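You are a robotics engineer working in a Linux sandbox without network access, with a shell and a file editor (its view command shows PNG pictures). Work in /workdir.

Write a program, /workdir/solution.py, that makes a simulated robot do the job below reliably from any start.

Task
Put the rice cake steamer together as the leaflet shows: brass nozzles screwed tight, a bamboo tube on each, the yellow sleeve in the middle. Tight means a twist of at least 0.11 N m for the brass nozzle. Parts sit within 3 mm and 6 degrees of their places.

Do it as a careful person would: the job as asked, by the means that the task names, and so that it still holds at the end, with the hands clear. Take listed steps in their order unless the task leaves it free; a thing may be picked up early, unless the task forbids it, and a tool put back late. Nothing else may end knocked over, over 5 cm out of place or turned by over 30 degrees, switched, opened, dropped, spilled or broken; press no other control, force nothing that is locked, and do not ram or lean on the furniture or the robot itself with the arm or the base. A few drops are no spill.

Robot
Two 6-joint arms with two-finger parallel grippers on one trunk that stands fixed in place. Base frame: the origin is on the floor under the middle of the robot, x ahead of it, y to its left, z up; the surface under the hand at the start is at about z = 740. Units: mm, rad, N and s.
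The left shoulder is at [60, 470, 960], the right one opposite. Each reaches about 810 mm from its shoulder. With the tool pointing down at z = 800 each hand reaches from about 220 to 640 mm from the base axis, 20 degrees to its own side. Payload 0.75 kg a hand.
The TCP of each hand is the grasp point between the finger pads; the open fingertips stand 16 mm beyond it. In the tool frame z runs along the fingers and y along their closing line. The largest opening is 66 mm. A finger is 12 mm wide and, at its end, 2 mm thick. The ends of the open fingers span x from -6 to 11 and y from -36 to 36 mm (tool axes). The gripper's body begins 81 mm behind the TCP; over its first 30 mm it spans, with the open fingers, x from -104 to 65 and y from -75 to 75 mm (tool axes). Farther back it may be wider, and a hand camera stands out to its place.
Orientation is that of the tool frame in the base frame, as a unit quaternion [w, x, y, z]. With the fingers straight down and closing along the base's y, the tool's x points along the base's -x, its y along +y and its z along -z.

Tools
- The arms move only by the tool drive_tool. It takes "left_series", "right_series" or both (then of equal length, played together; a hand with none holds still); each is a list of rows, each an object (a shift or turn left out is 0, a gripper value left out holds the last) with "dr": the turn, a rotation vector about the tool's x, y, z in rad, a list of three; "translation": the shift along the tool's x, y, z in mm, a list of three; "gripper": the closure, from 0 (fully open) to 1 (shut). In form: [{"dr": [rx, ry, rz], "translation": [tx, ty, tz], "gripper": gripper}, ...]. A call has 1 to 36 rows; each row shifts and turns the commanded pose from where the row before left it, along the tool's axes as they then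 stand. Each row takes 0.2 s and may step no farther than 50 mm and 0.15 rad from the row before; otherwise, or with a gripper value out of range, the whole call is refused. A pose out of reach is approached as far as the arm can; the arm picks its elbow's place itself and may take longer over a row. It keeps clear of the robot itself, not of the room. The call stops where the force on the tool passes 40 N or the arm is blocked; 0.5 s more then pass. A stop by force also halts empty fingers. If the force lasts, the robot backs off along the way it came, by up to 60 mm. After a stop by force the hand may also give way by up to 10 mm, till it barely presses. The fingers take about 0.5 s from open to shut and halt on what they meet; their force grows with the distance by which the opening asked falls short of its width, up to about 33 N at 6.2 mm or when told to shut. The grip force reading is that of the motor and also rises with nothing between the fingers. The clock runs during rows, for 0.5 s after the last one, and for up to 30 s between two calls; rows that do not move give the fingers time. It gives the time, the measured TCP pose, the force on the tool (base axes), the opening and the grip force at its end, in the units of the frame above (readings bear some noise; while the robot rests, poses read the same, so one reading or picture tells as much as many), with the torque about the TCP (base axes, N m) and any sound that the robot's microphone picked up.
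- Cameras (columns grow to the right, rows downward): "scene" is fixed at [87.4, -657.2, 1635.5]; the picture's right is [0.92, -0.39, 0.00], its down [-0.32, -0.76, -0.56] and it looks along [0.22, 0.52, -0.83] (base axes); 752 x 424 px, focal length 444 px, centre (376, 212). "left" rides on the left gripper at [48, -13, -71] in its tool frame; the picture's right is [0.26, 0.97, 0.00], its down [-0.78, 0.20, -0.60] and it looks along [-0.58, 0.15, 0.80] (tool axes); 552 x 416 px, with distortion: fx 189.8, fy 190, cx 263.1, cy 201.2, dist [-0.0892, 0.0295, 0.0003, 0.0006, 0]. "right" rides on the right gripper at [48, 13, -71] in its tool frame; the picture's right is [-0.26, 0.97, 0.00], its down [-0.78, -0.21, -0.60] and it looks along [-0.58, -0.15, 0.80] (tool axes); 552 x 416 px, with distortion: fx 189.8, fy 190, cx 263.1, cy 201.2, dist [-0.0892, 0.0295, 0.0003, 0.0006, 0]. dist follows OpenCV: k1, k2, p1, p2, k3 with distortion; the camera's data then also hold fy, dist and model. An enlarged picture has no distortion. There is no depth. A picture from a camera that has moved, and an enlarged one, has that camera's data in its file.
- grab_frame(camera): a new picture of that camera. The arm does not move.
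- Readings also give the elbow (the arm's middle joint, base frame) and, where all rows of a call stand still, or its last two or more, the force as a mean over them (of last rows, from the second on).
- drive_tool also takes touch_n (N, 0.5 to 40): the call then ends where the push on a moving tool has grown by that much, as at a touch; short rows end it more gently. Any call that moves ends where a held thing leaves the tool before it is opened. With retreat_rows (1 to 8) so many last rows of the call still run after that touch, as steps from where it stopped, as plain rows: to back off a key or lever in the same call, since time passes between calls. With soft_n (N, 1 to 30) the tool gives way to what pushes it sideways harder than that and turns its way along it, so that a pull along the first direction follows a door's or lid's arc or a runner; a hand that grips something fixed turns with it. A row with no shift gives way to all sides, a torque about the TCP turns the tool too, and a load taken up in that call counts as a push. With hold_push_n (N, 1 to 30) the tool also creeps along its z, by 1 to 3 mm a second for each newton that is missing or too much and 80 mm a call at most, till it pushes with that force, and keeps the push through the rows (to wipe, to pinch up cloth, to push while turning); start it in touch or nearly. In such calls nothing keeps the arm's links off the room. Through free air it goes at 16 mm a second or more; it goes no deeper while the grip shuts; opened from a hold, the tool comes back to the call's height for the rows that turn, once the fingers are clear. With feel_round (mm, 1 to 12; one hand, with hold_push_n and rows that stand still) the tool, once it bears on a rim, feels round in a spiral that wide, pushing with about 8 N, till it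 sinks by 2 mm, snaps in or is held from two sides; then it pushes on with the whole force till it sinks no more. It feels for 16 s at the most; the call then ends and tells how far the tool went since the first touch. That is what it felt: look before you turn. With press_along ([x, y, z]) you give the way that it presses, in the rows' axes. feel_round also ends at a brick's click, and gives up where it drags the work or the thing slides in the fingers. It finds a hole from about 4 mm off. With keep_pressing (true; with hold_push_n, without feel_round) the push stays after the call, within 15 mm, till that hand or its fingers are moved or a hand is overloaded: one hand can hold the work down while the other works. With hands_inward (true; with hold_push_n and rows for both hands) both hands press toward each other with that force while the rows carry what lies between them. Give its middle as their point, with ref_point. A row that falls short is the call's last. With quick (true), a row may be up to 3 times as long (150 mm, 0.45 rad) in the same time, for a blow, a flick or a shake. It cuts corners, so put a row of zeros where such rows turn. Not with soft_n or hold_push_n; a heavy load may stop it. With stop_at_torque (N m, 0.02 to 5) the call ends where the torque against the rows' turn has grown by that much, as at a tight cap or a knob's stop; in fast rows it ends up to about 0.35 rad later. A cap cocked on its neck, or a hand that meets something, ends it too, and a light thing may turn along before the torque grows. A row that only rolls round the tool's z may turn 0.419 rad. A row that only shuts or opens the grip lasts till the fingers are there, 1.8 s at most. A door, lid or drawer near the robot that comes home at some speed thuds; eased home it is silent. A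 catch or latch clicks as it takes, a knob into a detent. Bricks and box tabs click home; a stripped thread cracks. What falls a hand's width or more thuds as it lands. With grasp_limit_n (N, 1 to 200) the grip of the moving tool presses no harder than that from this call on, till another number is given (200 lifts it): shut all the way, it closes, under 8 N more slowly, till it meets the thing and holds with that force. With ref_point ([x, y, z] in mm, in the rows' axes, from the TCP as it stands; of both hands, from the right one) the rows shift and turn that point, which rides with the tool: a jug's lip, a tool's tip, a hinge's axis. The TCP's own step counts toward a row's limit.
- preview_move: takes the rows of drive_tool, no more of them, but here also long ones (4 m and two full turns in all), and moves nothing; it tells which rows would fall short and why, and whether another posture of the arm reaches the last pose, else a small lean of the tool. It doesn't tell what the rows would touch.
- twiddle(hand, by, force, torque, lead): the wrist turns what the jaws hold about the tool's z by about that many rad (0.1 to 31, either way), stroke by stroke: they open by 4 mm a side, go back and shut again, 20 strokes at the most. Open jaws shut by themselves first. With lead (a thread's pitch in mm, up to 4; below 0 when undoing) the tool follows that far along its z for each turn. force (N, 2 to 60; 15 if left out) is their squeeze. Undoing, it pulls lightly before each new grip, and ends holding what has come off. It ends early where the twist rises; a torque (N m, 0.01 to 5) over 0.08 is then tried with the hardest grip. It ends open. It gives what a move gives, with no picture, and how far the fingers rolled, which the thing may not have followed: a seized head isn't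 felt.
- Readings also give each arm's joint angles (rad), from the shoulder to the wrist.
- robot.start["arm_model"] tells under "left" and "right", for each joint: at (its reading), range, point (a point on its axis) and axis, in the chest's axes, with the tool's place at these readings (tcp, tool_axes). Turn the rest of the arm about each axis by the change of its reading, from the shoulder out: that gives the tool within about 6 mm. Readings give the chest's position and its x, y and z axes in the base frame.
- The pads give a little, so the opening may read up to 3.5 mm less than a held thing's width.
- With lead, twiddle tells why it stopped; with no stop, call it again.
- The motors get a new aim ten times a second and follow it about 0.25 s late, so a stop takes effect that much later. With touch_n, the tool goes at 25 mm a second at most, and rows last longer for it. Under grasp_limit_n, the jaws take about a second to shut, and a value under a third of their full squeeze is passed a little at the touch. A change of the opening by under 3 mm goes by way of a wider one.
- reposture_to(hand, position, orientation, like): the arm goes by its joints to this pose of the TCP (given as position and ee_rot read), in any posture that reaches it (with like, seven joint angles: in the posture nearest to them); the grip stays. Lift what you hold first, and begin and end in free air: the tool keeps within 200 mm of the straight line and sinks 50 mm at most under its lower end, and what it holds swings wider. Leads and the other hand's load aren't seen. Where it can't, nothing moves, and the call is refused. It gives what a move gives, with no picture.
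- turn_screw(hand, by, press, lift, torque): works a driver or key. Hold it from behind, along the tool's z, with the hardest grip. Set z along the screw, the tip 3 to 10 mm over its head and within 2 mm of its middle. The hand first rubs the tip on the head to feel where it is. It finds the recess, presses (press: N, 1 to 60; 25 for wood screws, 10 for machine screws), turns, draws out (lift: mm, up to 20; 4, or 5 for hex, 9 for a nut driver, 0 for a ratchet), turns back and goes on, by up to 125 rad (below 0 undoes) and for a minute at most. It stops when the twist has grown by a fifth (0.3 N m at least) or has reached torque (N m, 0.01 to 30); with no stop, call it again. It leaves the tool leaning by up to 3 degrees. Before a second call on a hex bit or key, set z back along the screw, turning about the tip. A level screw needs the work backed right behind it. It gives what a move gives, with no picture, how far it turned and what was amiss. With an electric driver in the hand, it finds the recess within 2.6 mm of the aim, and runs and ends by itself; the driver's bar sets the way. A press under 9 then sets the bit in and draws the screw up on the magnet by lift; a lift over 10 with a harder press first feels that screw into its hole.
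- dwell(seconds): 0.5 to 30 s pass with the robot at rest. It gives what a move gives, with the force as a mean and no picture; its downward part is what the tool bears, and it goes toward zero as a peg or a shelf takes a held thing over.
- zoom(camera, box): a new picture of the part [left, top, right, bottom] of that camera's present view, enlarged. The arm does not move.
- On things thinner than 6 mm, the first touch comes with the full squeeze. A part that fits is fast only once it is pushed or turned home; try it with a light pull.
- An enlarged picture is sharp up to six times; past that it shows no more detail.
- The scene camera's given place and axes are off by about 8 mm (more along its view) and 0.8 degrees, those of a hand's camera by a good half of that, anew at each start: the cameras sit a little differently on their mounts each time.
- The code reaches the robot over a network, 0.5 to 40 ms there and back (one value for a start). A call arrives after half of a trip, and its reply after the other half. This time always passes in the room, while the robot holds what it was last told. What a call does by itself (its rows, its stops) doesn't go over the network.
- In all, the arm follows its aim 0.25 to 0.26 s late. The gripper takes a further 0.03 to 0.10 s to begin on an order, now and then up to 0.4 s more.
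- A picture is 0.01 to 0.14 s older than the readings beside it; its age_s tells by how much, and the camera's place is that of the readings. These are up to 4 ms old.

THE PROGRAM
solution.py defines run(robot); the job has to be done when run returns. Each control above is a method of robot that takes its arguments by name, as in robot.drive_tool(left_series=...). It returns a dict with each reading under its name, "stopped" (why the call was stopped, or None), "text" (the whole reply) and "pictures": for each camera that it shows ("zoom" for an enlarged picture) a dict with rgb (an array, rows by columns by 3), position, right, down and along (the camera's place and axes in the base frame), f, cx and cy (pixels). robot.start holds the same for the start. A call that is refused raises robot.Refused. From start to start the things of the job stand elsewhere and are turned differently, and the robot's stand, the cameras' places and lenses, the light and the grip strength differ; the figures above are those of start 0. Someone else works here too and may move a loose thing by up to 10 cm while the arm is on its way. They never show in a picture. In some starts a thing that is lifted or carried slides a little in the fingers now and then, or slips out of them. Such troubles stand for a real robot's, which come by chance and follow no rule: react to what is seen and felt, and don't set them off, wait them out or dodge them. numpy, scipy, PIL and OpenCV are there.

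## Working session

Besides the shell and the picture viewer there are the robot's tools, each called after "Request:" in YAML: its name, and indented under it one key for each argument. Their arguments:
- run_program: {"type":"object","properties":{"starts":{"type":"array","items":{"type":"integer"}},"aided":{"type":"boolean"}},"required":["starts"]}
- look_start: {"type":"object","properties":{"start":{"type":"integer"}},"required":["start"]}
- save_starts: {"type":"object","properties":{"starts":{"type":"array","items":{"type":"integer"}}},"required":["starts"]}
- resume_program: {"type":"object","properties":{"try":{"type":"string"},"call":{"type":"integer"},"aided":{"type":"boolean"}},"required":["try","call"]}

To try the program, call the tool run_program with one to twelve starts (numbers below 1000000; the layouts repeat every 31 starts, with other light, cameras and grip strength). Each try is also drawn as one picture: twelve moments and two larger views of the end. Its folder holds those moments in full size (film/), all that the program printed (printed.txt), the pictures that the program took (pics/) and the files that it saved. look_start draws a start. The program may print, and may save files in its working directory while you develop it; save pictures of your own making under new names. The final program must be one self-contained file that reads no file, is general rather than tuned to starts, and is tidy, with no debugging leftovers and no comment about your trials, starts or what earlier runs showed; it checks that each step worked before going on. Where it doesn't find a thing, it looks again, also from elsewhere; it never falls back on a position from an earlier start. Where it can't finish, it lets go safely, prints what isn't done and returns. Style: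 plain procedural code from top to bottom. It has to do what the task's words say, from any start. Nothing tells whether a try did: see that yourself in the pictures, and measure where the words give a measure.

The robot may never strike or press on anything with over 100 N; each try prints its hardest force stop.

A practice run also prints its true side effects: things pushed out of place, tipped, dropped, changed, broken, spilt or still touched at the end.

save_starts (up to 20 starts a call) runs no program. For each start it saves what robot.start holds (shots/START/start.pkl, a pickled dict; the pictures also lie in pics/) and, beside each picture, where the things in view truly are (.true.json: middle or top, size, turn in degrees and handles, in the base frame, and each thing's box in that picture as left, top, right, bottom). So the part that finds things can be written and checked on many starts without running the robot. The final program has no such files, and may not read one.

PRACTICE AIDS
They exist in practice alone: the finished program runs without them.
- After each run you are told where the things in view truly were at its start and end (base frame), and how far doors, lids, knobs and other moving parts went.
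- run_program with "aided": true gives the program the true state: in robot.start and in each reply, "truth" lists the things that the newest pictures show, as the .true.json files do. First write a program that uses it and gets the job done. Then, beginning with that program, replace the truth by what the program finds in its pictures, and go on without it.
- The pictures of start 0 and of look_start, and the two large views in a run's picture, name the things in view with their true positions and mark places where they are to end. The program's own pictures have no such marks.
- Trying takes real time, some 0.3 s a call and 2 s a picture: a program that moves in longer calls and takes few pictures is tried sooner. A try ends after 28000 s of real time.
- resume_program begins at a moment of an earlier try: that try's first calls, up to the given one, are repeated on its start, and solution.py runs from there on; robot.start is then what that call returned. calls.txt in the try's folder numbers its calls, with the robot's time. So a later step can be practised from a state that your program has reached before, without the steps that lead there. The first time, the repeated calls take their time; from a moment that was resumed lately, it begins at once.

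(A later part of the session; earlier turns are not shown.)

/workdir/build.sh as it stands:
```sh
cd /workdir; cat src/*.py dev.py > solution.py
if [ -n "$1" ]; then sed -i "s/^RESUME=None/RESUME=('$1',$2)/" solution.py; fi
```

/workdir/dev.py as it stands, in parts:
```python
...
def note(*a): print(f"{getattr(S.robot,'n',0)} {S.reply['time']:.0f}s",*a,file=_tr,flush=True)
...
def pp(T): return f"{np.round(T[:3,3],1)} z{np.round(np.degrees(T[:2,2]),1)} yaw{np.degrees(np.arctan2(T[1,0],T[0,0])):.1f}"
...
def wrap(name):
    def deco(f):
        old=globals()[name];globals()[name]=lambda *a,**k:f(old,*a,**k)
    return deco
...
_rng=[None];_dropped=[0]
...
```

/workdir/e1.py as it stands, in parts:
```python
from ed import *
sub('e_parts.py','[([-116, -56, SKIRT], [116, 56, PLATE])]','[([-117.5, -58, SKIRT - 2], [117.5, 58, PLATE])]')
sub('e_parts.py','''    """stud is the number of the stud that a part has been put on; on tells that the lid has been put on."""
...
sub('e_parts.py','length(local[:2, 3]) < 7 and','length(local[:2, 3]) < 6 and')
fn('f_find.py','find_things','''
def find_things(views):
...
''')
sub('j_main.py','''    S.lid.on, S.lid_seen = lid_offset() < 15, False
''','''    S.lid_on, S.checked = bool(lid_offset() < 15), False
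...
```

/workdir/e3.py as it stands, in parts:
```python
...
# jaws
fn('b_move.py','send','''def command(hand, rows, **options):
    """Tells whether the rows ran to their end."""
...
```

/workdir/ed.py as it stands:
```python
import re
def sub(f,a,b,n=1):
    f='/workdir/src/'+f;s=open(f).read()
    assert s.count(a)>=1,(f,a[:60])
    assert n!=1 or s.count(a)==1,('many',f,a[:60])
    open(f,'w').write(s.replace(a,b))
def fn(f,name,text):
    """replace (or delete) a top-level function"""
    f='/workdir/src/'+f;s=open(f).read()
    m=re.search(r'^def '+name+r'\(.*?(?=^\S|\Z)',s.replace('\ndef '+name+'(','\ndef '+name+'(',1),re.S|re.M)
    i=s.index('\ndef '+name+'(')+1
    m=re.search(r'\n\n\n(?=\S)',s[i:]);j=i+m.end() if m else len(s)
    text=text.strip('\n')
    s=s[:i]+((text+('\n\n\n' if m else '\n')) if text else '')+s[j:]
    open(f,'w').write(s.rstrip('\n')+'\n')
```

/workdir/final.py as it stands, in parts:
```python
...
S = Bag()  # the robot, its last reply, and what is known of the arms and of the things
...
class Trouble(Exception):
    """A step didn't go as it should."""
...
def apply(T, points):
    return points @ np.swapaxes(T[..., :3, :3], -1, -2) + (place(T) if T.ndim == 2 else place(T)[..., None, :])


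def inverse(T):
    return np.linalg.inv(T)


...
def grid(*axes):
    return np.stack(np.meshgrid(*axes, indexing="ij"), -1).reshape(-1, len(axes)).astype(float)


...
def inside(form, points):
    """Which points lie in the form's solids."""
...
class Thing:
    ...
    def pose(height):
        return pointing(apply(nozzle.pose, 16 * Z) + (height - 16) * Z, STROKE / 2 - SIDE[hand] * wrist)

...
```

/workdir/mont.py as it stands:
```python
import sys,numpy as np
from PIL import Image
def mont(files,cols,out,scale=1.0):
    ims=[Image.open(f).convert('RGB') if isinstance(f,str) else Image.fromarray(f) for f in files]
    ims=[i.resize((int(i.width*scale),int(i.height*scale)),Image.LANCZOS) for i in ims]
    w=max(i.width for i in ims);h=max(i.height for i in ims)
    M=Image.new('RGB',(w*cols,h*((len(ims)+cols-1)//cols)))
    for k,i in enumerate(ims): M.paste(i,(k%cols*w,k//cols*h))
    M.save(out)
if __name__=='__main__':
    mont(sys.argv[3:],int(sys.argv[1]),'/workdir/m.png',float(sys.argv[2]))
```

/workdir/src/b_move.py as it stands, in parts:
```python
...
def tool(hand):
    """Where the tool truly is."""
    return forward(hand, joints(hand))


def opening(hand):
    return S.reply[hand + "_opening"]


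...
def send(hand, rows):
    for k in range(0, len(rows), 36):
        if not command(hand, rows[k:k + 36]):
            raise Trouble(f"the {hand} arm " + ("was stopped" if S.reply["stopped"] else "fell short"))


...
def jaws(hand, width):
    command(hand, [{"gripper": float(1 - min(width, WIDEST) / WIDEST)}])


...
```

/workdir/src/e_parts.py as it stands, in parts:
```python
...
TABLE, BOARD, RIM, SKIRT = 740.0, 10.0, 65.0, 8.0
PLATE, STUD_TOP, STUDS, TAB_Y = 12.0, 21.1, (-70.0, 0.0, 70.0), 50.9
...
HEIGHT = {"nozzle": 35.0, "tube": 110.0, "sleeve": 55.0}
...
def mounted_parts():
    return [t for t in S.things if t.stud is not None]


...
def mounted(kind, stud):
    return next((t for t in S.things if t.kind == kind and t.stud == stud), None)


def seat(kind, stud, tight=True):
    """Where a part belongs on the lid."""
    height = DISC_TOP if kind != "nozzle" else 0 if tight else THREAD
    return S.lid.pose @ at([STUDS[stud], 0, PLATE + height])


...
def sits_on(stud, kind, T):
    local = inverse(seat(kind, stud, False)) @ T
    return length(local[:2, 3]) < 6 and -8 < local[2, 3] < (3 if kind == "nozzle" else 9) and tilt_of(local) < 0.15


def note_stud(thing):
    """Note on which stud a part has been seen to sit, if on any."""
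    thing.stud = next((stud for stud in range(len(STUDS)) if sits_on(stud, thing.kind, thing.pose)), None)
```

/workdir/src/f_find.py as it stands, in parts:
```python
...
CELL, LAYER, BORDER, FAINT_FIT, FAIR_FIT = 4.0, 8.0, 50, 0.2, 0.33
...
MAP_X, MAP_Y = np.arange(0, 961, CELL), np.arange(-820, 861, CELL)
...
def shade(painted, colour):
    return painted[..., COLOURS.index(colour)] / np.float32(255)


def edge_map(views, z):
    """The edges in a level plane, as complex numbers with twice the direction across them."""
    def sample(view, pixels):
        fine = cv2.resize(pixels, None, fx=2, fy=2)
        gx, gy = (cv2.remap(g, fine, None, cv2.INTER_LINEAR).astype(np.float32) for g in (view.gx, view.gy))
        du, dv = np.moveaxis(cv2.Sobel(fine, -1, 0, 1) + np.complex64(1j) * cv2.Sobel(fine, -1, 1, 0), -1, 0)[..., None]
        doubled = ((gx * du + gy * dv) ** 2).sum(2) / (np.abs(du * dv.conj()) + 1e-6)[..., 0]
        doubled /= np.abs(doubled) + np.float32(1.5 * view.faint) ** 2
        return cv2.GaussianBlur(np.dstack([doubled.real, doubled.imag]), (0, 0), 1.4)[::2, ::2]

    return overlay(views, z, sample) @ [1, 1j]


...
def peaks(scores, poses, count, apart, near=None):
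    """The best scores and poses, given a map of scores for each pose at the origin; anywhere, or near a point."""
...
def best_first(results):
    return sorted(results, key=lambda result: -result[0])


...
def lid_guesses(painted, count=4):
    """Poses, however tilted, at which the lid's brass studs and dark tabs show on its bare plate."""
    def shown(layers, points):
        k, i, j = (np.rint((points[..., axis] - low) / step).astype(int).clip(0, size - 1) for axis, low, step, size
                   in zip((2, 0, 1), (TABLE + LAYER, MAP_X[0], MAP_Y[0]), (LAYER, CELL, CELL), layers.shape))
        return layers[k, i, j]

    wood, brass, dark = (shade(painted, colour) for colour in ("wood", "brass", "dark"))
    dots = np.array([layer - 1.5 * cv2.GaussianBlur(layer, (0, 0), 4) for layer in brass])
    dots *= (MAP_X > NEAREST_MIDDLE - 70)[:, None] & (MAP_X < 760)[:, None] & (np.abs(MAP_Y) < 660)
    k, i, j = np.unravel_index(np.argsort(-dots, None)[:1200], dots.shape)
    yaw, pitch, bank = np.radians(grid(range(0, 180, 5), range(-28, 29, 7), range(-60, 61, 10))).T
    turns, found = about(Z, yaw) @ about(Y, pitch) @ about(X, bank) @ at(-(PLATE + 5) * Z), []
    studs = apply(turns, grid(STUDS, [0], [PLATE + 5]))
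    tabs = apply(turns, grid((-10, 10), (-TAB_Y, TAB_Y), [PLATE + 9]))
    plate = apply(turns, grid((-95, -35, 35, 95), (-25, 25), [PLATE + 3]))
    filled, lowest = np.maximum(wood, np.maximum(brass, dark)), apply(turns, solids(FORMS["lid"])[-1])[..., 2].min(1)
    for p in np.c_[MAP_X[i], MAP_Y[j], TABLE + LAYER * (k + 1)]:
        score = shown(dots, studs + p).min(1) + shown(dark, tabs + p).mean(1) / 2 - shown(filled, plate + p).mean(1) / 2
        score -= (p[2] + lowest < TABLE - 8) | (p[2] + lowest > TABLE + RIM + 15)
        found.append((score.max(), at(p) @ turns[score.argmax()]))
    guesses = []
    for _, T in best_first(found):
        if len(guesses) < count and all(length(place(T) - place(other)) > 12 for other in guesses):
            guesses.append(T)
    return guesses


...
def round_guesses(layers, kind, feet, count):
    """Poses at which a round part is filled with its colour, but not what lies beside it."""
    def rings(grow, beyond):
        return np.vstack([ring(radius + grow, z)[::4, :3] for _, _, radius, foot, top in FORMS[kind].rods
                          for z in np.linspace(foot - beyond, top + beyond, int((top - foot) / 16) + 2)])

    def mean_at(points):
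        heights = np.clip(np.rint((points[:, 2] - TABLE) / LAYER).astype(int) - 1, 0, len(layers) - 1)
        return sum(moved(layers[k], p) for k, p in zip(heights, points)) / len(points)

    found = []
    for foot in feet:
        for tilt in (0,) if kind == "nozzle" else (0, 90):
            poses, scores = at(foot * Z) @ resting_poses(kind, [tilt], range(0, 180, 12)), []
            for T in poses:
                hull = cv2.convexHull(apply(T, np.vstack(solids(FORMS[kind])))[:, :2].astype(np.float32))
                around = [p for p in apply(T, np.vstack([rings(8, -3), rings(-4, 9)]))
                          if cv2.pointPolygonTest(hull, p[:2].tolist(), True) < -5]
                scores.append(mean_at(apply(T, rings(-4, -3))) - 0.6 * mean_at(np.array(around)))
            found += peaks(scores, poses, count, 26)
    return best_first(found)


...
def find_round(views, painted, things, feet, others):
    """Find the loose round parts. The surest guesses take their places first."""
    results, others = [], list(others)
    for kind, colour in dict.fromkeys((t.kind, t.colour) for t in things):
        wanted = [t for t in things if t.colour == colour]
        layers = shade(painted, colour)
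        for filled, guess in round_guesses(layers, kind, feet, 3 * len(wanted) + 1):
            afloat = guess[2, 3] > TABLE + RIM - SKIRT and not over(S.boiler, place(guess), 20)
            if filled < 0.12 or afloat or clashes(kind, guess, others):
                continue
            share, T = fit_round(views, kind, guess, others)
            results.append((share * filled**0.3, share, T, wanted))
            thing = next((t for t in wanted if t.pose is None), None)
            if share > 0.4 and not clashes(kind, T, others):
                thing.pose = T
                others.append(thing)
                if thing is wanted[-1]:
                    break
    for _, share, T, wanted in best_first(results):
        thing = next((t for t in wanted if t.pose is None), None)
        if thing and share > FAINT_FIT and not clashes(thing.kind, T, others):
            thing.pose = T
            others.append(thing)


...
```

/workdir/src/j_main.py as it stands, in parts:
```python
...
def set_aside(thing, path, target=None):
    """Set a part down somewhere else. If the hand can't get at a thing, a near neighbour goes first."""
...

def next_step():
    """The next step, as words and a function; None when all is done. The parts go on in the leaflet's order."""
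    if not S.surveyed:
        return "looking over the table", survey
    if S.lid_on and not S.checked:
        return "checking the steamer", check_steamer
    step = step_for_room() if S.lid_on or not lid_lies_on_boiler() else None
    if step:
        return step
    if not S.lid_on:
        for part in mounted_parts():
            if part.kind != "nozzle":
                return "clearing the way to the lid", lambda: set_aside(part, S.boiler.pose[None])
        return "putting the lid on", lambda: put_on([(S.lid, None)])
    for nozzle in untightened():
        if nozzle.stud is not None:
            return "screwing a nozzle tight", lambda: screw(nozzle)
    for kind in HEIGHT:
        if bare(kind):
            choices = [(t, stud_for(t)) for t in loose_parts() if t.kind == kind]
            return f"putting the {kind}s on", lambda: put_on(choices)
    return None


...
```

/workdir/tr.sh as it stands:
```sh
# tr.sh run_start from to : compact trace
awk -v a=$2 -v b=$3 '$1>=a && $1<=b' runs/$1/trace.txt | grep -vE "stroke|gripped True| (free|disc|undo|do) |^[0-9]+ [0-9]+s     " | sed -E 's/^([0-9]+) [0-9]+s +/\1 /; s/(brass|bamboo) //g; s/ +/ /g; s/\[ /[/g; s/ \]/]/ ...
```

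```bash
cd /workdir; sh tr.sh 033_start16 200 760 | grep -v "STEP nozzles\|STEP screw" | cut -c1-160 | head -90
```

```text
206 lowered 1.2 in 15 at entry 1.1 end 1.2 [1.2,-1.4,14.6]
208 STEP checking the steamer lid 1.4
212 meas lid [407.1 26.1 795.7] z[0.1 -0.1] yaw90 d [-0.3 0.8 0.7] 0.68 
212 seated False 1.5 0.2 [407.1 26.1 740.] yaw90 
217 meas lid [406.9 27.1 797.9] yaw90 d [-0.2 1. 2.2] 0.70 
217 seated True 1.0 0.0 [406.8 28.1 740.] yaw90 
217 grasp left nozzle lean 20 cost 1.6 [404.6 225.8 750.] yaw20 to [407.5 -42.9 813.5] yaw-20
222 meas nozzle [404.5 226.6 749.4] yaw-0 d [-0. 0.8 -0.6] 0.84 
232 EVENT stopped in row 8 (left hand): the held thing left the tool; the commanded pose is now the measured one None
232 PRINT While nozzles on: the left arm was stopped.
234 STEP looking over the table lid 0.0
295 SURVEY 1 [[-0.9,-0.2,0.0,2.7,-0.4,-0.1],[-0.6,-0.1,-0.0,2.0,1.1,-2.8]]
295 STEP checking the steamer lid 3.0
298 meas lid [407.5 27.4 798.] z[-0.3 0.1] yaw90 d [0.3 1.5 3.8] 0.69 
298 seated True 1.2 0.3 [406.5 27.4 740.] yaw90 
298 grasp left nozzle lean 20 cost 1.6 [401.8 227.7 750.] yaw-150 to [408.3 -42.6 813.5] yaw-90
303 meas nozzle [400.8 227.8 749.6] yaw-0 d [-1. 0.1 -0.4] 0.87 
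314 meas nozzle [409.6 -44.2 834.8] z[0. 1.2] yaw-89 d [0.8 -1.2 -0.4] 0.75 
314 meas lid [407.5 25.7 795.9] z[0.5 -0.4] yaw90 d [-0.1 -1.7 -1.1] 0.77 
321 lowered -0.6 in 6 at entry 0.8 end 0.9 [7.4,-11.1,0.6]
325 in place nozzle True 0.83 
333 meas nozzle [405.7 -43.1 813.5] z[-0.2 -0.3] yaw90 d [-2.5 1.3 1.6] 0.90 
352 meas nozzle [406.8 -41.5 812.5] z[-0.3 -0.3] yaw90 d [1.1 1.5 -1.] 0.82 
374 meas nozzle [405.7 -41.9 811.] z[-0. -0.3] yaw90 d [-1.1 -0.3 -1.4] 0.84 
396 meas nozzle [406.3 -41.6 809.5] z[-0.1 -0.3] yaw90 d [0.6 0.2 -1.5] 0.85 
417 meas nozzle [404.5 -42.8 808.6] z[-0.3 -0.3] yaw90 d [-1.8 -1.2 -0.9] 0.83 
435 meas nozzle [404. -42.3 808.6] z[-0.3 -0.3] yaw90 d [-0.5 0.6 0.] 0.87 
435 grasp left nozzle lean 0 cost 0.3 [355.8 298.3 740.] yaw180 to [403.3 27.8 813.5] yaw160
444 meas nozzle [354.6 298.4 739.4] yaw-0 d [-1.3 0.1 -0.6] 0.89 
451 EVENT stopped in row 2 (left hand): the held thing left the tool; the commanded pose is now the measured one None
451 PRINT While nozzles on: the left arm was stopped.
454 STEP looking over the table lid 0.0
516 SURVEY 2 [[-0.9,-0.2,0.0,2.7,-0.4,-0.1],[-0.6,-0.1,-0.0,2.0,1.1,-2.8]]
516 STEP checking the steamer lid 2.8
519 meas lid [406.4 28.4 797.8] z[-0.2 -0.1] yaw89 d [0. 1.1 2.6] 0.60 
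519 seated True 1.0 0.3 [407.4 28.4 740.] yaw89 
519 in place nozzle True 0.78 
519 grasp left nozzle lean 0 cost 0.4 [425.5 399.5 750.] yaw90 to [406.4 28.4 813.5] yaw50
524 meas nozzle [424.5 400.5 749.6] yaw-0 d [-0.9 1.1 -0.4] 0.87 
533 meas nozzle [409. 26.4 846.] z[0.6 0.2] yaw50 d [0.5 1.3 1.] 0.76 
533 meas lid [406.4 27.5 795.4] z[-0.6 -0.1] yaw90 d [0. -0.9 -1.6] 0.81 
536 EVENT stopped in row 2 (left hand): the force on the tool passed its limit at 43 N (the readings are from after the stop); the commanded pose is now the mea
536 PRINT While nozzles on: the left arm was stopped.
544 lowered 0.1 in 5 at entry 1.4 end 1.4 [-0.8,0.2,0.7]
547 STEP looking over the table lid 2.2
608 SURVEY 3 [[-0.9,-0.2,0.0,2.7,-0.4,-0.1],[-0.6,-0.1,-0.0,2.0,1.1,-2.8]]
608 PRINT While looking over the table: the nozzle isn't found.
609 STEP looking over the table lid 2.9
669 SURVEY 4 [[-0.9,-0.2,0.0,2.7,-0.4,-0.1],[-0.6,-0.1,-0.0,2.0,1.1,-2.8]]
669 STEP checking the steamer lid 3.7
672 meas lid [406.6 28.3 797.7] z[-0.4 -0.] yaw89 d [0.2 1.1 3.6] 0.68 
672 seated True 1.1 0.4 [407.6 27.3 740.] yaw89 
672 in place nozzle True 0.78 
672 in place nozzle True 0.73 
677 meas nozzle [406. 27.6 812.3] z[-0.1 -0.4] yaw89 d [-0.6 -0.7 -1.2] 0.89 
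699 meas nozzle [406.4 27.4 810.9] z[-0. -0.4] yaw89 d [0.4 -0.2 -1.4] 0.90 
716 meas nozzle [406.8 27.3 809.5] z[-0. -0.5] yaw89 d [0.4 -0.1 -1.5] 0.89 
735 meas nozzle [406.7 26.9 808.1] z[-0. -0.3] yaw89 d [-0. -0.4 -1.4] 0.92 
757 meas nozzle [405.9 27.7 806.9] z[-0.1 -0.3] yaw89 d [-0.8 0.8 -1.2] 0.91 
```

```bash
cd /workdir; sed -n '530,548p' runs/033_start16/calls.txt | cut -c1-200; awk '$1>=533 && $1<=790' runs/033_start16/trace.txt | grep -v "sleeve\|tube" | cut -c1-200 | sed -E 's/ +/ /g' | head -50; ls runs/033_start16/d05* runs/033_start16/d04[45]*
```

```text
530 777.2 s drive_tool
531 778.3 s drive_tool
532 779.4 s dwell
533 779.4 s zoom
534 780.5 s drive_tool
535 781.5 s drive_tool
536 782.3 s drive_tool
537 783.2 s drive_tool
538 787.6 s drive_tool
539 788.7 s drive_tool
540 789.7 s drive_tool
541 790.6 s drive_tool
542 791.6 s drive_tool
543 792.5 s drive_tool
544 793.4 s drive_tool
545 794.4 s drive_tool
546 796.2 s drive_tool
547 800.1 s drive_tool
548 801.4 s drive_tool
533 779s meas brass nozzle [409. 26.4 846. ] z[0.6 0.2] yaw50.0 d [0.5 1.3 1. ] 0.76 
533 779s meas lid [406.4 27.5 795.4] z[-0.6 -0.1] yaw90.0 d [ 0. -0.9 -1.6] 0.81 
536 782s EVENT stopped in row 2 (left hand): the force on the tool passed its limit at 43 N (the readings are from after the stop); the commanded pose is now the measured one None
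536 782s PRINT While putting the nozzles on: the left arm was stopped.
544 793s lowered 0.1 in 5 at entry 1.4 end 1.4 [-0.8, 0.2, 0.7]
547 800s STEP looking over the table cpu 91 lid 2.2
608 884s SURVEY 3 [[-0.9, -0.2, 0.0, 2.7, -0.4, -0.1], [-0.6, -0.1, -0.0, 2.0, 1.1, -2.8]]
608 884s boiler None [406.4 27.5 740. ] z[0. 0.] yaw89.9
608 884s lid None [406.4 27.5 795. ] z[-0.5 0.5] yaw89.9
608 884s brass nozzle None [426.1 402.8 750. ] z[0. 0.] yaw90.0
608 884s brass nozzle 0 [406.2 -42.4 807.6] z[-0.5 0.5] yaw89.9
608 884s brass nozzle None False
608 884s PRINT While looking over the table: the brass nozzle isn't found.
609 894s STEP looking over the table cpu 103 lid 2.9
669 976s SURVEY 4 [[-0.9, -0.2, 0.0, 2.7, -0.4, -0.1], [-0.6, -0.1, -0.0, 2.0, 1.1, -2.8]]
669 976s boiler None [406.4 27.2 740. ] z[0. 0.] yaw90.0
669 976s lid None [406.4 27.2 794.2] z[-1. 0.3] yaw90.0
669 976s brass nozzle None [425.3 402. 750. ] z[0. 0.] yaw90.0
669 976s brass nozzle 0 [406.3 -42.8 806.5] z[-1. 0.3] yaw90.0
669 976s brass nozzle 1 [406.5 27.1 811.8] z[-1. -0.5] yaw-0.0
669 976s STEP checking the steamer cpu 113 lid 3.7
672 990s meas lid [406.6 28.3 797.7] z[-0.4 -0. ] yaw89.9 d [0.2 1.1 3.6] 0.68 
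672 990s seated True 1.1 0.4 [407.6 27.3 740. ] z[0. 0.] yaw89.9 
672 990s in place brass nozzle True 0.78 
672 990s in place brass nozzle True 0.73 
672 990s STEP screwing a nozzle tight cpu 114 lid 0.0
677 1002s meas brass nozzle [406. 27.6 812.3] z[-0.1 -0.4] yaw89.9 d [-0.6 -0.7 -1.2] 0.89 
694 1020s stroke run_down left 0.86 False idle 0.01/0.01 [4 3 8 3 4 3 3] [-0.4 0. -1. ] 16.6 29.9
699 1026s meas brass nozzle [406.4 27.4 810.9] z[-0. -0.4] yaw89.9 d [ 0.4 -0.2 -1.4] 0.90 
711 1040s stroke run_down left 1.72 False idle -0.03/-0.01 [4 2 6 6 8 8 3] [-0.7 -0.4 -1.5] 17.2 29.8
716 1046s meas brass nozzle [406.8 27.3 809.5] z[-0. -0.5] yaw89.9 d [ 0.4 -0.1 -1.5] 0.89 
730 1061s stroke run_down left 2.58 False idle 0.05/0.01 [ 0 1 3 1 3 1 -2] [ 0.4 -0.7 -1.7] 16.7 30.7
735 1068s meas brass nozzle [406.7 26.9 808.1] z[-0. -0.3] yaw89.9 d [-0. -0.4 -1.4] 0.92 
752 1084s stroke run_down left 3.14 True idle 0.03/0.02 [ 3 -1 5 -1 3 3 -1 9 11 8 16] [ 0. 0.9 -0.4] 16.5 29.3
757 1089s meas brass nozzle [405.9 27.7 806.9] z[-0.1 -0.3] yaw89.9 d [-0.8 0.8 -1.2] 0.91 
774 1106s stroke tighten left 3.19 True idle -0.02/0.01 [16 17 9 12 -5 0 18 34] [0.5 2. 0.5] 37.5 29.8
779 1111s meas brass nozzle [406. 27.6 806.8] z[-0.1 -0.2] yaw89.9 d [ 0.1 -0.1 -0. ] 0.91 
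779 1111s STEP putting the nozzles on cpu 115 lid 0.0
779 1111s grasp left brass nozzle lean 0 cost 0.5 [425.3 402. 750. ] z[0. 0.] yaw-90.0 to [406.2 97.6 813.5] z[0. 0.] yaw-130.0
785 1123s meas brass nozzle [425.2 401.5 749.6] z[-0. 0.] yaw90.0 d [-0.1 -0.6 -0.4] 0.86 
789 1128s gripped True 16.6 29.8
runs/033_start16/d0444_nozzle.jpg
runs/033_start16/d0519_handles.jpg
runs/033_start16/d0519_lid.jpg
runs/033_start16/d0519_placednozzle.jpg
runs/033_start16/d0524_nozzle.jpg
runs/033_start16/d0533_lid.jpg
runs/033_start16/d0533_nozzle.jpg
```

```bash
cd /workdir; awk '$1==516' runs/033_start16/trace.txt | cut -c1-200 | sed -E 's/ +/ /g'; sed -n '445,455p' runs/033_start16/calls.txt | tr '\n' ';'; python mont.py 2 1 runs/033_start16/d0519_lid.jpg runs/033_start16/d0533_lid.jpg
```

```text
516 737s SURVEY 2 [[-0.9, -0.2, 0.0, 2.7, -0.4, -0.1], [-0.6, -0.1, -0.0, 2.0, 1.1, -2.8]]
516 737s boiler None [406.4 27.3 740. ] z[0. 0.] yaw90.0
516 737s lid None [406.4 27.3 795.2] z[-1.1 0. ] yaw90.0
516 737s red sleeve None [ 670.1 -196.4 740. ] z[0. 0.] yaw-0.0
516 737s green sleeve None [ 457.1 -340.8 750. ] z[0. 0.] yaw0.0
516 737s yellow sleeve None [ 436.8 -209. 750. ] z[0. 0.] yaw-0.0
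516 737s bamboo tube None [ 662.4 -278.4 740. ] z[0. 0.] yaw0.0
516 737s bamboo tube None [ 557.2 -240.4 750. ] z[0. 0.] yaw-0.0
516 737s bamboo tube None [ 445.8 -444.5 740. ] z[0. 0.] yaw0.0
516 737s brass nozzle None [425.5 399.5 750. ] z[0. 0.] yaw-0.0
516 737s brass nozzle 0 [406.1 -42.6 807.2] z[-1.1 0. ] yaw90.0
516 737s brass nozzle None [ 468.3 -428.6 752.1] z[ -3.7 -57.1] yaw85.2
516 737s STEP checking the steamer cpu 88 lid 2.8
445 632.7 s drive_tool;446 634.4 s drive_tool;447 635.4 s drive_tool;448 636.8 s drive_tool;449 639.0 s drive_tool;450 643.0 s drive_tool;451 644.9 s drive_tool;452 645.9 s drive_tool;453 653.8 s drive_tool;454 655.3 s drive_tool;455 656.4 s drive_tool;
```

View /workdir/m.png

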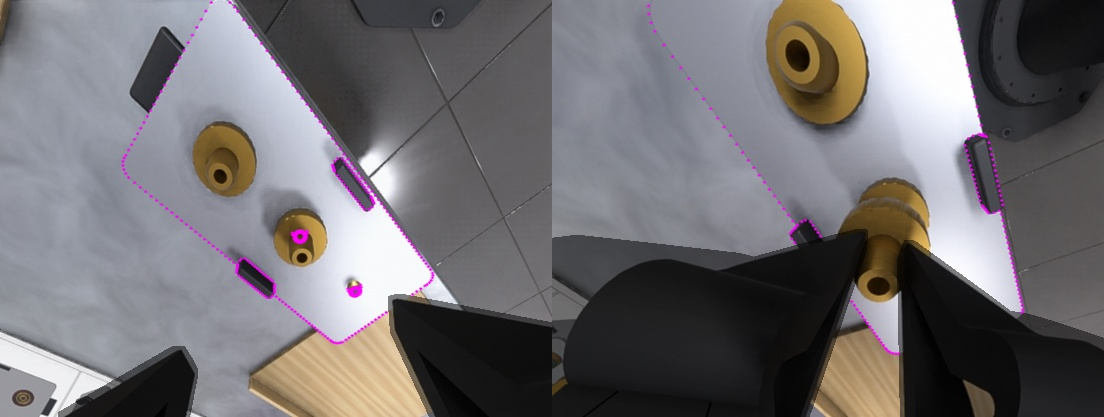

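```bash
cd /workdir; python - <<'EOF'
from ed import *
sub('f_find.py','''def edge_map(views, z):''','''def shade_at(layers, points):
    k, i, j = (np.rint((points[..., axis] - low) / step).astype(int).clip(0, size - 1) for axis, low, step, size
               in zip((2, 0, 1), (TABLE + LAYER, MAP_X[0], MAP_Y[0]), (LAYER, CELL, CELL), layers.shape))
    return layers[k, i, j]


def edge_map(views, z):''')
sub('f_find.py','''    def shown(layers, points):
        k, i, j = (np.rint((points[..., axis] - low) / step).astype(int).clip(0, size - 1) for axis, low, step, size
                   in zip((2, 0, 1), (TABLE + LAYER, MAP_X[0], MAP_Y[0]), (LAYER, CELL, CELL), layers.shape))
        return layers[k, i, j]

''','')
sub('f_find.py','''        score = shown(dots, studs + p).min(1) + shown(dark, tabs + p).mean(1) / 2 - shown(filled, plate + p).mean(1) / 2
''','''        score = shade_at(dots, studs + p).min(1)
        score += (shade_at(dark, tabs + p).mean(1) - shade_at(filled, plate + p).mean(1)) / 2
''')
fn('f_find.py','clashes','''
def core(kind, T):
    return apply(T, grid((-6, 0, 6), (-6, 0, 6), np.linspace(5, HEIGHT[kind] - 5, 8)))


def clashes(kind, T, others):
    """Whether a round part would share its place with another thing; on a stud, with one of its own kind."""
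    if stud_under(kind, T) is not None:
        others = [o for o in others if o.kind == kind]
    return any(inside(o.form, apply(inverse(o.pose), core(kind, T))).any() for o in others)
''')
sub('f_find.py','''    """Find the loose round parts. The surest guesses take their places first."""''','''    """Find the loose round parts; one that has slipped may sit on a stud. The surest guesses go first."""''')
sub('f_find.py','''        layers = shade(painted, colour)
        for filled, guess in round_guesses(layers, kind, feet, 3 * len(wanted) + 1):
''','''        layers, seats = shade(painted, colour), [seat(kind, stud, False) for stud in bare(kind)] * S.lid_on
        guesses = round_guesses(layers, kind, feet, 3 * len(wanted) + 1)
        for filled, guess in best_first(guesses + [(shade_at(layers, core(kind, T)).mean(), T) for T in seats]):
''')
sub('f_find.py','''            found += peaks(scores, poses, count, 26)
    return best_first(found)''','''            found += peaks(scores, poses, count, 26)
    return found''')
fn('e_parts.py','note_stud','''
def stud_under(kind, T):
    """The stud on which a part in this pose sits, or None."""
    return next((stud for stud in range(len(STUDS)) if sits_on(stud, kind, T)), None)


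def bare(kind):
    """The studs that lack a part of this kind, from right to left."""
    studs = [stud for stud in range(len(STUDS)) if not mounted(kind, stud)]
    return sorted(studs, key=lambda stud: seat(kind, stud)[1, 3])
''')
fn('j_main.py','bare','')
sub('j_main.py','        note_stud(thing)\n','        thing.stud = stud_under(thing.kind, thing.pose)\n')
sub('j_main.py','''    if not S.lid_on:
        for part in mounted_parts():
            if part.kind != "nozzle":
                return "clearing the way to the lid", lambda: set_aside(part, S.boiler.pose[None])
        return''','''    for part in mounted_parts():
        if has_to_come_off(part):
            return f"taking the {part} off again", lambda: set_aside(part, S.boiler.pose[None])
    if not S.lid_on:
        return''')
sub('j_main.py','''def next_step():''','''def has_to_come_off(part):
    """Tubes and sleeves keep the hand from a lid that isn't seated; a sleeve may have dropped on the wrong tube."""
    misplaced = part.kind == "sleeve" and (part.colour == "yellow") != (part.stud == 1)
    return misplaced or (part.kind != "nozzle" and not S.lid_on)


def next_step():''')
sub('b_move.py','''f"the {hand} arm " + ("was stopped" if S.reply["stopped"] else "fell short"))''','''f"the {hand} arm " + (S.reply["stopped"] or "fell short"))''')
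s=open('dev.py').read()
s+='''OVER=0
_over=[0]
@wrap('lower')
def _(old,h,g,e,*a):
    if _rng[0] is None: _rng[0]=np.random.default_rng(int(abs(S.robot.start['left_position'][0]*10))+SEED)
    if e>0 and S.held is not S.lid and _over[0]<OVER and _rng[0].random()<0.5:
        _over[0]+=1;t=S.held;note('INDUCED over',t,pp(tool(h)@S.hold));jaws(h,opening(h)+8)
        t.pose=S.taken_at@S.hold;S.held=None;raise Trouble('induced drop')
    return old(h,g,e,*a)
'''
open('dev.py','w').write(s)
EOF
grep -n "note_stud" src/*.py *.py | grep -v "^solution\|^final"; cat src/*.py > final.py; python lint.py final.py | grep -v "^unused\|^shadows"; cat t_det.py par3.sh; ls cal
```

```text
e1.py:156:        note_stud(thing)
e1.py:237:            note_stud(thing)
exec(open('t_close.py').read().split('\nif __name__')[0])
_src=open('t_plan.py').read()
exec(_src[_src.index('def lean('):_src.index("if sys.argv[0]")])
for s in map(int,sys.argv[1:]):
    views,spots=calibrated(s);t0=time.time();init()
    S.clutter=[];S.held=S.hold=None;S.troubles=0;S.hand='left'
    find_things(views)
    level=[t for t in but(None,S.things+S.boards) if straighten(t)]
    S.clutter=find_clutter(spots)
    S.table = cv2.convexHull(np.vstack([corners(t)[:, :2] for t in level]).astype(np.float32))
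    print(s,f'{time.time()-t0:.0f}s',compare(s),'clutter',len(S.clutter),flush=True)
    pickle.dump((S.arm,[t.pose for t in S.things+S.boards],S.clutter),open(f'w{s}.pkl','wb'))
    S.surveyed=True;S.checked=False
    print('    ',play(),flush=True)
export OMP_NUM_THREADS=1 OPENBLAS_NUM_THREADS=1 OPENCV_FOR_THREADS_NUM=1
python $1 0 1 2 3 4 5 6 7 > a.txt 2>&1 & python $1 8 9 10 11 12 13 14 15 > b.txt 2>&1; wait; cat a.txt b.txt
c0.pkl
c1.pkl
c10.pkl
c11.pkl
c12.pkl
c13.pkl
c14.pkl
c15.pkl
c2.pkl
c3.pkl
c4.pkl
c5.pkl
c6.pkl
c7.pkl
c8.pkl
c9.pkl
true0.pkl
true1.pkl
true10.pkl
true11.pkl
true12.pkl
true13.pkl
true14.pkl
true15.pkl
true2.pkl
true3.pkl
true4.pkl
true5.pkl
true6.pkl
true7.pkl
true8.pkl
true9.pkl
tt0.pkl
tt1.pkl
tt10.pkl
tt11.pkl
tt12.pkl
tt13.pkl
tt14.pkl
tt15.pkl
tt2.pkl
tt3.pkl
tt4.pkl
tt5.pkl
tt6.pkl
tt7.pkl
tt8.pkl
tt9.pkl
```

```bash
cd /workdir; grep -n "mount(\|note_stud" t_plan.py; timeout 570 sh par3.sh t_det.py 2>&1 | cut -c1-260
```

```text
0 11s 13 [ 0.75 -0.  ] b2 l1 s1 s0 s0 t0 t1 t1 n1 n0 n1 n2 t1 clutter 268
     6s R:drag0x-0>[384 -83]y170(0.0) L:l20(1.3) R:n10(0.6) L:n20(1.9) L:n10(1.1) R:t35(0.1) R:t35(0.3) R:t35(0.3) R:s40(0.7) R:s40(1.8) R:s50(2.3)
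1 12s 13 [ 0.41 -0.94] b0 l1 s0 s2 s1 t1 t2 t0(T89/90) n1(T20/20) n1 n0 n1 t0 clutter 267
     7s L:drag12x2>[376  20]y80(0.6) L:l0(0.3) L:n10(0.9) L:n0(0.3) L:n20(2.3) R:t35(0.1) R:t35(0.3) R:t65(5.0) R:s40(0.6) R:s50(1.6) R:s40>[525 -15](4.9) L:s40(2.5)
2 14s 13 [ 1.1  -0.34] b1 l0 s1 s1 s1 t1 t0 t0 n0 n0 n1 n1 t1 clutter 274
     6s L:drag12x2>[384  20]y90(0.6) L:l0(0.4) L:n20(1.1) L:n0(0.3) L:n0(0.3) R:t35(0.3) R:t35(0.2) R:t35(0.3) R:s40(0.5) R:s50(1.8) R:s60(3.5)
3 11s 13 [ 0.61 -0.73] b1 l0 s1 s0 s1 t0 t0 t1 n0 n1 n0 n1 t1 clutter 305
     7s R:n10>[ 420 -195](2.3) L:drag0x0>[392  28]y100(0.0) L:l0(0.3) R:n0(0.2) L:n0(0.4) R:n30(2.3) R:t35(0.3) R:t35(0.3) L:t35(0.7) R:s40(0.6) R:s50(1.7) R:s50(3.2)
4 14s 13 [0.62 0.  ] b2 l0 s0 s0 s1 t1 t0 t0 n0(T23/23) n1 n1(T18/16) n1 t0 clutter 260
     7s R:s40>[ 585 -165](2.7) R:t35>[ 570 -270](1.1) L:drag24x-38>[424 -28]y100(2.4) L:l10(0.9) L:n30(2.9) L:n20(1.5) L:n0(1.1) R:t35(0.2) R:t35(0.2) R:t35(0.2) R:s40(0.6) R:s50(1.6) R:s40(1.8)
5 12s 13 [-0.4  -0.06] b1 l0 s1(T90/90) s0 s0 t1 t0 t0 n1 n0 n1(T16/18) n1 t1 clutter 286
     11s R:t35>[ 540 -195](1.8) L:n0>[375 330](2.2) L:drag24x38>[399  27]y100(3.0) L:l0(0.4) L:n20(1.5) L:n0(0.5) L:n10(0.8) L:t35(0.2) R:t35(0.1) R:t35(0.2) R:s40(0.6) R:s50(1.7) R:s50(2.0)
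6 12s 13 [ 0.49 -1.06] b2 l0(T5/6) s0 s1 s1 t1 t1 t1 n0 n1 n0 n2 t1 clutter 282
     5s L:drag0x-0>[384  36]y90(0.0) L:l0(0.6) L:n10(0.8) L:n0(0.3) L:n10(1.2) L:t35(0.1) R:t35(0.2) R:t35(0.2) R:s40(0.7) R:s40(4.3) R:s60(6.6)
7 13s 13 [ 1.71 -0.34] b2 l1 s1 s0 s0 t0 t1 t1 n1 n1 n2 n0 t1 clutter 285
     9s L:drag0x35>[448 156]y90(1.8) L:l0(0.2) L:n0(0.3) L:n0(0.3) L:n0(0.3) L:t35(0.3) L:t35(0.4) R:t35(0.5) R:s40(0.8) L:s50(1.5) L:s15(4.0)
8 13s 13 [-1.13 -0.71] b1 l1 s1 s1 s1 t1 t1 t1(T91/90) n1 n0 n1(T22/21) n0 t1 clutter 276
     9s R:t35>[ 390 -255](2.2) R:drag24x-3>[384 -20]y120(1.2) L:l10(1.0) L:n30(1.9) L:n10(0.9) L:n20(1.4) R:t35(0.3) R:t35(0.4) R:t45(1.4) R:s40(0.6) R:s40(1.2) R:s50(1.9)
9 18s 13 [ 1.63 -0.12] b1 l1 s1 s0 s1(T92/90) t0 t1 t0 n1 n0 n0 n0 t1 clutter 260
     10s R:s15>[ 540 -195](3.7) L:n0>[390 315](2.5) L:drag24x38>[407  19]y110(4.8) L:l0(0.4) L:n20(1.5) L:n0(0.4) L:n0(0.3) R:t35(0.3) R:t35(0.2) R:t35(0.3) R:s40(0.5) R:s50(1.3) R:s50(4.5)
10 12s 13 [ 1.07 -0.69] b0 l1 s0 s1 s0 t0 t1 t1 n1 n0 n0 n0 t1 clutter 300
     10s R:drag0x-0>[416 -36]y80(0.0) L:l10(0.9) R:n10(0.8) L:n20(1.3) L:n0(0.5) R:t35(0.3) R:t35(0.3) R:t35(0.3) R:s40(1.4) R:s50(1.6) R:s60(4.1)
11 14s 13 [ 0.52 -0.15] b0 l0 s0 s0 s1 t1 t0 t1 n1(T21/21) n0 n1 n0 t0 clutter 257
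     5s R:t35>[ 585 -225](2.1) R:drag0x-0>[368 -44]y80(0.4) L:l0(0.5) L:n30(1.9) L:n10(0.8) L:n0(0.3) R:t35(0.1) R:t35(0.2) R:t35(0.2) R:s40(0.6) R:s50(2.4) R:s50(2.9)
12 11s 13 [ 0.67 -0.38] b1 l0 s2 s2 s1 t1 t1 t1 n1 n0 n0 n1 t1 clutter 229
     8s R:n0>[ 360 -225](1.0) R:drag12x-2>[400 -20]y90(0.6) L:l0(0.4) R:n0(0.2) L:n10(1.1) L:n20(1.5) L:t35(0.1) R:t35(0.1) R:t35(0.1) R:s40(0.9) R:s50(1.6) R:s50(1.7)
13 12s 13 [ 1.09 -0.25] b0 l1 s1 s0 s2 t1 t1 t1 n0 n0 n1 n1 t1 clutter 209
     10s R:t35>[ 375 -330](2.1) R:n10>[ 465 -375](3.9) R:drag0x0>[384 -36]y70(0.5) L:l0(0.2) R:n0(0.2) L:n10(0.8) L:n0(0.3) R:t35(0.2) R:t35(0.2) R:t35(0.2) R:s40(0.6) R:s50(1.7) R:s15>[ 525 -315](7.7) R:s60(3.7)
14 14s 13 [ 1.08 -0.23] b1 l0 s1 s1 s1 t1 t1 t1 n0 n1 n0 n1 t0 clutter 191
     14s L:n0>[330 315](1.8) L:drag0x-0>[400  83]y50(0.0) L:l0(0.2) L:n0(0.3) L:n0(0.6) L:n10(0.6) L:t35(0.4) R:t35(0.4) L:t35(0.4) R:s40(0.5) L:s40(6.6) R:s40>[ 375 -150](7.9) L:s60(5.5)
15 17s 13 [ 1.29 -0.3 ] b2 l1 s0 s1 s0 t1 t1 t0 n1 n0 n2(T14/15) n2 t1 clutter 234
     5s R:n0>[ 510 -195](0.9) R:drag12x2>[376 -28]y90(2.0) L:l0(0.5) R:n0(0.1) L:n10(0.9) L:n0(0.8) R:t35(0.1) R:t35(0.2) R:t35(0.2) R:s40(0.5) R:s50(2.2) R:s50(3.3)
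```

```bash
cd /workdir; sed -i 's/^OVER=0/OVER=5/' dev.py; sh build.sh; cp final.py final_backup.py
```

```text
(no output)
```

Request:
run_program:
  starts: [47,48,49,50,51]
  aided: true

```text
start 47: the program ran to its end; ended at 1161 s after 923 calls; force stops 0; side effects: none; picture: runs/034_start47/film.png
truly, at the start (base frame, mm): steamer boiler middle [590.0, -25.0, 772.0], turned -90.0 degrees; steamer lid middle [543.0, 287.0, 764.0], turned -92.0 degrees; bamboo tube middle [498.0, -132.0, 795.0], turned 123.0 degrees; red rattan sleeve middle [668.0, -197.0, 767.0], turned -67.0 degrees; bamboo tube middle [661.0, -279.0, 795.0], turned 163.0 degrees; yellow rattan sleeve middle [450.0, -29.0, 767.0], turned -20.0 degrees; bamboo tube middle [445.0, -444.0, 795.0], turned -173.0 degrees; green rattan sleeve middle [456.0, -341.0, 777.0], turned -71.0 degrees; brass nozzle middle [397.0, 104.0, 757.0], turned -93.0 degrees; brass nozzle middle [355.0, 298.0, 757.0], turned -166.0 degrees; brass nozzle middle [424.0, 399.0, 767.0], turned -87.0 degrees; tube board middle [485.0, -293.0, 756.0], turned -89.0 degrees; nozzle board middle [503.0, 289.0, 756.0], turned -92.0 degrees
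truly, at the end (base frame, mm): steamer boiler middle [403.0, 32.0, 772.0], turned -90.0 degrees; steamer lid middle [403.0, 32.0, 811.0], turned -90.0 degrees; bamboo tube middle [403.0, 32.0, 875.0], turned 164.0 degrees; red rattan sleeve middle [404.0, 102.0, 848.0], turned -37.0 degrees; bamboo tube middle [403.0, 102.0, 875.0], turned -143.0 degrees; yellow rattan sleeve middle [404.0, 33.0, 848.0], turned -18.0 degrees; bamboo tube middle [403.0, -39.0, 875.0], turned -94.0 degrees; green rattan sleeve middle [404.0, -38.0, 848.0], turned -61.0 degrees; brass nozzle middle [403.0, -38.0, 826.0], turned -24.0 degrees; brass nozzle middle [403.0, 32.0, 826.0], turned 172.0 degrees; brass nozzle middle [403.0, 102.0, 826.0], turned -127.0 degrees; tube board middle [485.0, -293.0, 756.0], turned -89.0 degrees; nozzle board middle [503.0, 289.0, 756.0], turned -92.0 degrees
While putting the nozzles on: induced drop.
The steamer is put together.
time 1161 cpu 48 MB 257

start 48: the program ran to its end; ended at 1689 s after 1225 calls; force stops 0; side effects: none; picture: runs/034_start48/film.png
truly, at the start (base frame, mm): steamer boiler middle [474.0, -125.0, 772.0], turned 90.0 degrees; steamer lid middle [443.0, 169.0, 764.0], turned -89.0 degrees; bamboo tube middle [297.0, -198.0, 795.0], turned 52.0 degrees; red rattan sleeve middle [554.0, -307.0, 767.0], turned 179.0 degrees; bamboo tube middle [577.0, -116.0, 795.0], turned -60.0 degrees; yellow rattan sleeve middle [455.0, -360.0, 777.0], turned 8.0 degrees; bamboo tube middle [300.0, -378.0, 805.0], turned -143.0 degrees; green rattan sleeve middle [503.0, -574.0, 759.0], turned 11.0 degrees; brass nozzle middle [334.0, 351.0, 757.0], turned 101.0 degrees; brass nozzle middle [307.0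, 40.0, 767.0], turned -111.0 degrees; brass nozzle middle [292.0, -47.0, 757.0], turned 69.0 degrees; nozzle board middle [403.0, 168.0, 756.0], turned -89.0 degrees; tube board middle [395.0, -418.0, 756.0], turned -85.0 degrees; steamer leaflet middle [734.0, -195.0, 873.0], turned -86.0 degrees
truly, at the end (base frame, mm): steamer boiler middle [401.0, -109.0, 772.0], turned 90.0 degrees; steamer lid middle [401.0, -109.0, 811.0], turned -91.0 degrees; bamboo tube middle [401.0, -109.0, 875.0], turned 50.0 degrees; red rattan sleeve middle [400.0, -39.0, 848.0], turned -141.0 degrees; bamboo tube middle [401.0, -39.0, 875.0], turned -45.0 degrees; yellow rattan sleeve middle [401.0, -110.0, 848.0], turned 61.0 degrees; bamboo tube middle [399.0, -179.0, 875.0], turned -69.0 degrees; green rattan sleeve middle [399.0, -180.0, 848.0], turned -120.0 degrees; brass nozzle middle [402.0, -39.0, 826.0], turned -153.0 degrees; brass nozzle middle [401.0, -109.0, 826.0], turned -58.0 degrees; brass nozzle middle [400.0, -179.0, 826.0], turned 48.0 degrees; tube board middle [394.0, -418.0, 756.0], turned -85.0 degrees
While putting the nozzles on: induced drop.
While putting the nozzles on: induced drop.
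While making room round the boiler: the left arm stopped in row 2 (left hand): the held thing left the tool; the commanded pose is now the measured one.
While making room round the boiler: the left arm stopped in row 8 (left hand): the held thing left the tool; the commanded pose is now the measured one.
While putting the tubes on: induced drop.
While putting the tubes on: induced drop.
While putting the sleeves on: induced drop.
The steamer is put together.
time 1689 cpu 70 MB 256

start 49: the program ran to its end; ended at 1676 s after 1229 calls; force stops 0; side effects: none; picture: runs/034_start49/film.png
truly, at the start (base frame, mm): steamer boiler middle [551.0, -37.0, 772.0], turned -88.0 degrees; steamer lid middle [536.0, 266.0, 764.0], turned -90.0 degrees; bamboo tube middle [396.0, -287.0, 805.0], turned 102.0 degrees; red rattan sleeve middle [378.0, -105.0, 767.0], turned 73.0 degrees; bamboo tube middle [547.0, -306.0, 805.0], turned -5.0 degrees; yellow rattan sleeve middle [385.0, -222.0, 777.0], turned 115.0 degrees; bamboo tube middle [447.0, -134.0, 795.0], turned 130.0 degrees; green rattan sleeve middle [458.0, -450.0, 767.0], turned 154.0 degrees; brass nozzle middle [408.0, 441.0, 757.0], turned 128.0 degrees; brass nozzle middle [395.0, 281.0, 767.0], turned 35.0 degrees; brass nozzle middle [321.0, 17.0, 757.0], turned -158.0 degrees; tube board middle [460.0, -305.0, 756.0], turned -90.0 degrees; nozzle board middle [496.0, 266.0, 756.0], turned -90.0 degrees
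truly, at the end (base frame, mm): steamer boiler middle [410.0, -30.0, 772.0], turned -110.0 degrees; steamer lid middle [410.0, -31.0, 811.0], turned -110.0 degrees; bamboo tube middle [410.0, -31.0, 875.0], turned 143.0 degrees; red rattan sleeve middle [434.0, 35.0, 848.0], turned 109.0 degrees; bamboo tube middle [434.0, 35.0, 875.0], turned -8.0 degrees; yellow rattan sleeve middle [410.0, -30.0, 848.0], turned 107.0 degrees; bamboo tube middle [387.0, -97.0, 875.0], turned 143.0 degrees; green rattan sleeve middle [387.0, -97.0, 848.0], turned -176.0 degrees; brass nozzle middle [434.0, 35.0, 826.0], turned 78.0 degrees; brass nozzle middle [410.0, -31.0, 826.0], turned -10.0 degrees; brass nozzle middle [386.0, -97.0, 826.0], turned 148.0 degrees; tube board middle [460.0, -305.0, 756.0], turned -90.0 degrees; nozzle board middle [496.0, 266.0, 756.0], turned -90.0 degrees
While putting the nozzles on: induced drop.
While putting the tubes on: induced drop.
While putting the tubes on: induced drop.
While putting the sleeves on: induced drop.
While putting the sleeves on: induced drop.
The steamer is put together.
time 1676 cpu 81 MB 258

start 50: the program ran to its end; ended at 1919 s after 1441 calls; force stops 2, the hardest at 40 N; side effects: none; picture: runs/034_start50/film.png
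truly, at the start (base frame, mm): steamer boiler middle [468.0, 8.0, 772.0], turned -89.0 degrees; steamer lid middle [520.0, 424.0, 764.0], turned 85.0 degrees; bamboo tube middle [542.0, -162.0, 795.0], turned 33.0 degrees; red rattan sleeve middle [562.0, -282.0, 767.0], turned 98.0 degrees; bamboo tube middle [576.0, 17.0, 795.0], turned 177.0 degrees; yellow rattan sleeve middle [274.0, -102.0, 759.0], turned -144.0 degrees; bamboo tube middle [535.0, -359.0, 795.0], turned 13.0 degrees; green rattan sleeve middle [392.0, -330.0, 777.0], turned 4.0 degrees; brass nozzle middle [304.0, 163.0, 757.0], turned -102.0 degrees; brass nozzle middle [409.0, 419.0, 767.0], turned -51.0 degrees; brass nozzle middle [379.0, 345.0, 767.0], turned -45.0 degrees; tube board middle [410.0, -255.0, 756.0], turned -90.0 degrees; steamer leaflet middle [756.0, -32.0, 873.0], turned -100.0 degrees
truly, at the end (base frame, mm): steamer boiler middle [394.0, 36.0, 772.0], turned -90.0 degrees; steamer lid middle [395.0, 36.0, 811.0], turned 90.0 degrees; bamboo tube middle [394.0, 106.0, 875.0], turned 102.0 degrees; red rattan sleeve middle [394.0, 105.0, 848.0], turned 8.0 degrees; bamboo tube middle [395.0, -34.0, 875.0], turned -149.0 degrees; yellow rattan sleeve middle [395.0, 35.0, 848.0], turned -6.0 degrees; bamboo tube middle [395.0, 35.0, 875.0], turned 31.0 degrees; green rattan sleeve middle [395.0, -33.0, 848.0], turned 63.0 degrees; brass nozzle middle [395.0, -34.0, 826.0], turned -113.0 degrees; brass nozzle middle [395.0, 106.0, 826.0], turned -95.0 degrees; brass nozzle middle [395.0, 36.0, 826.0], turned -77.0 degrees; nozzle board middle [482.0, 364.0, 756.0], turned -90.0 degrees; tube board middle [410.0, -255.0, 756.0], turned -90.0 degrees; red tea towel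 middle [452.0, -746.0, 762.0]
While putting the nozzles on: induced drop.
While putting the nozzles on: induced drop.
While putting the tubes on: induced drop.
While putting the lid on: the left arm stopped in row 7 (left hand): the force on the tool passed its limit at 40 N (the readings are from after the stop); the commanded pose is now the measured one.
While putting the lid on: the right arm stopped in row 2 (right hand): the force on the tool passed its limit at 40 N (the readings are from after the stop); the commanded pose is now the measured one.
While putting the tubes on: induced drop.
While putting the tubes on: induced drop.
The steamer is put together.
time 1919 cpu 80 MB 256

start 51: the program ran to its end; ended at 1264 s after 951 calls; force stops 0; side effects: none; picture: runs/034_start51/film.png
truly, at the start (base frame, mm): steamer boiler middle [432.0, 15.0, 772.0], turned 180.0 degrees; steamer lid middle [503.0, 277.0, 764.0], turned 105.0 degrees; bamboo tube middle [468.0, -299.0, 805.0], turned -76.0 degrees; red rattan sleeve middle [345.0, -97.0, 767.0], turned 89.0 degrees; bamboo tube middle [537.0, -272.0, 795.0], turned -154.0 degrees; yellow rattan sleeve middle [323.0, -267.0, 777.0], turned 85.0 degrees; bamboo tube middle [360.0, -379.0, 795.0], turned -110.0 degrees; green rattan sleeve middle [403.0, -120.0, 767.0], turned 27.0 degrees; brass nozzle middle [470.0, 443.0, 767.0], turned 118.0 degrees; brass nozzle middle [405.0, 428.0, 767.0], turned -30.0 degrees; brass nozzle middle [323.0, 146.0, 757.0], turned -47.0 degrees; tube board middle [410.0, -255.0, 756.0], turned -90.0 degrees; nozzle board middle [451.0, 353.0, 756.0], turned -77.0 degrees; steamer leaflet middle [727.0, -53.0, 873.0], turned -96.0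 degrees
truly, at the end (base frame, mm): steamer boiler middle [395.0, 62.0, 772.0], turned -151.0 degrees; steamer lid middle [395.0, 62.0, 811.0], turned 29.0 degrees; bamboo tube middle [455.0, 96.0, 875.0], turned 28.0 degrees; red rattan sleeve middle [455.0, 96.0, 848.0], turned 163.0 degrees; bamboo tube middle [396.0, 62.0, 875.0], turned -71.0 degrees; yellow rattan sleeve middle [395.0, 61.0, 848.0], turned 65.0 degrees; bamboo tube middle [333.0, 29.0, 875.0], turned -112.0 degrees; green rattan sleeve middle [333.0, 29.0, 848.0], turned -130.0 degrees; brass nozzle middle [333.0, 29.0, 826.0], turned 67.0 degrees; brass nozzle middle [395.0, 62.0, 826.0], turned -71.0 degrees; brass nozzle middle [456.0, 96.0, 826.0], turned 3.0 degrees; nozzle board middle [451.0, 353.0, 756.0], turned -77.0 degrees; tube board middle [410.0, -255.0, 756.0], turned -90.0 degrees
While putting the tubes on: induced drop.
While putting the tubes on: induced drop.
While putting the sleeves on: induced drop.
The steamer is put together.
time 1264 cpu 58 MB 257
```

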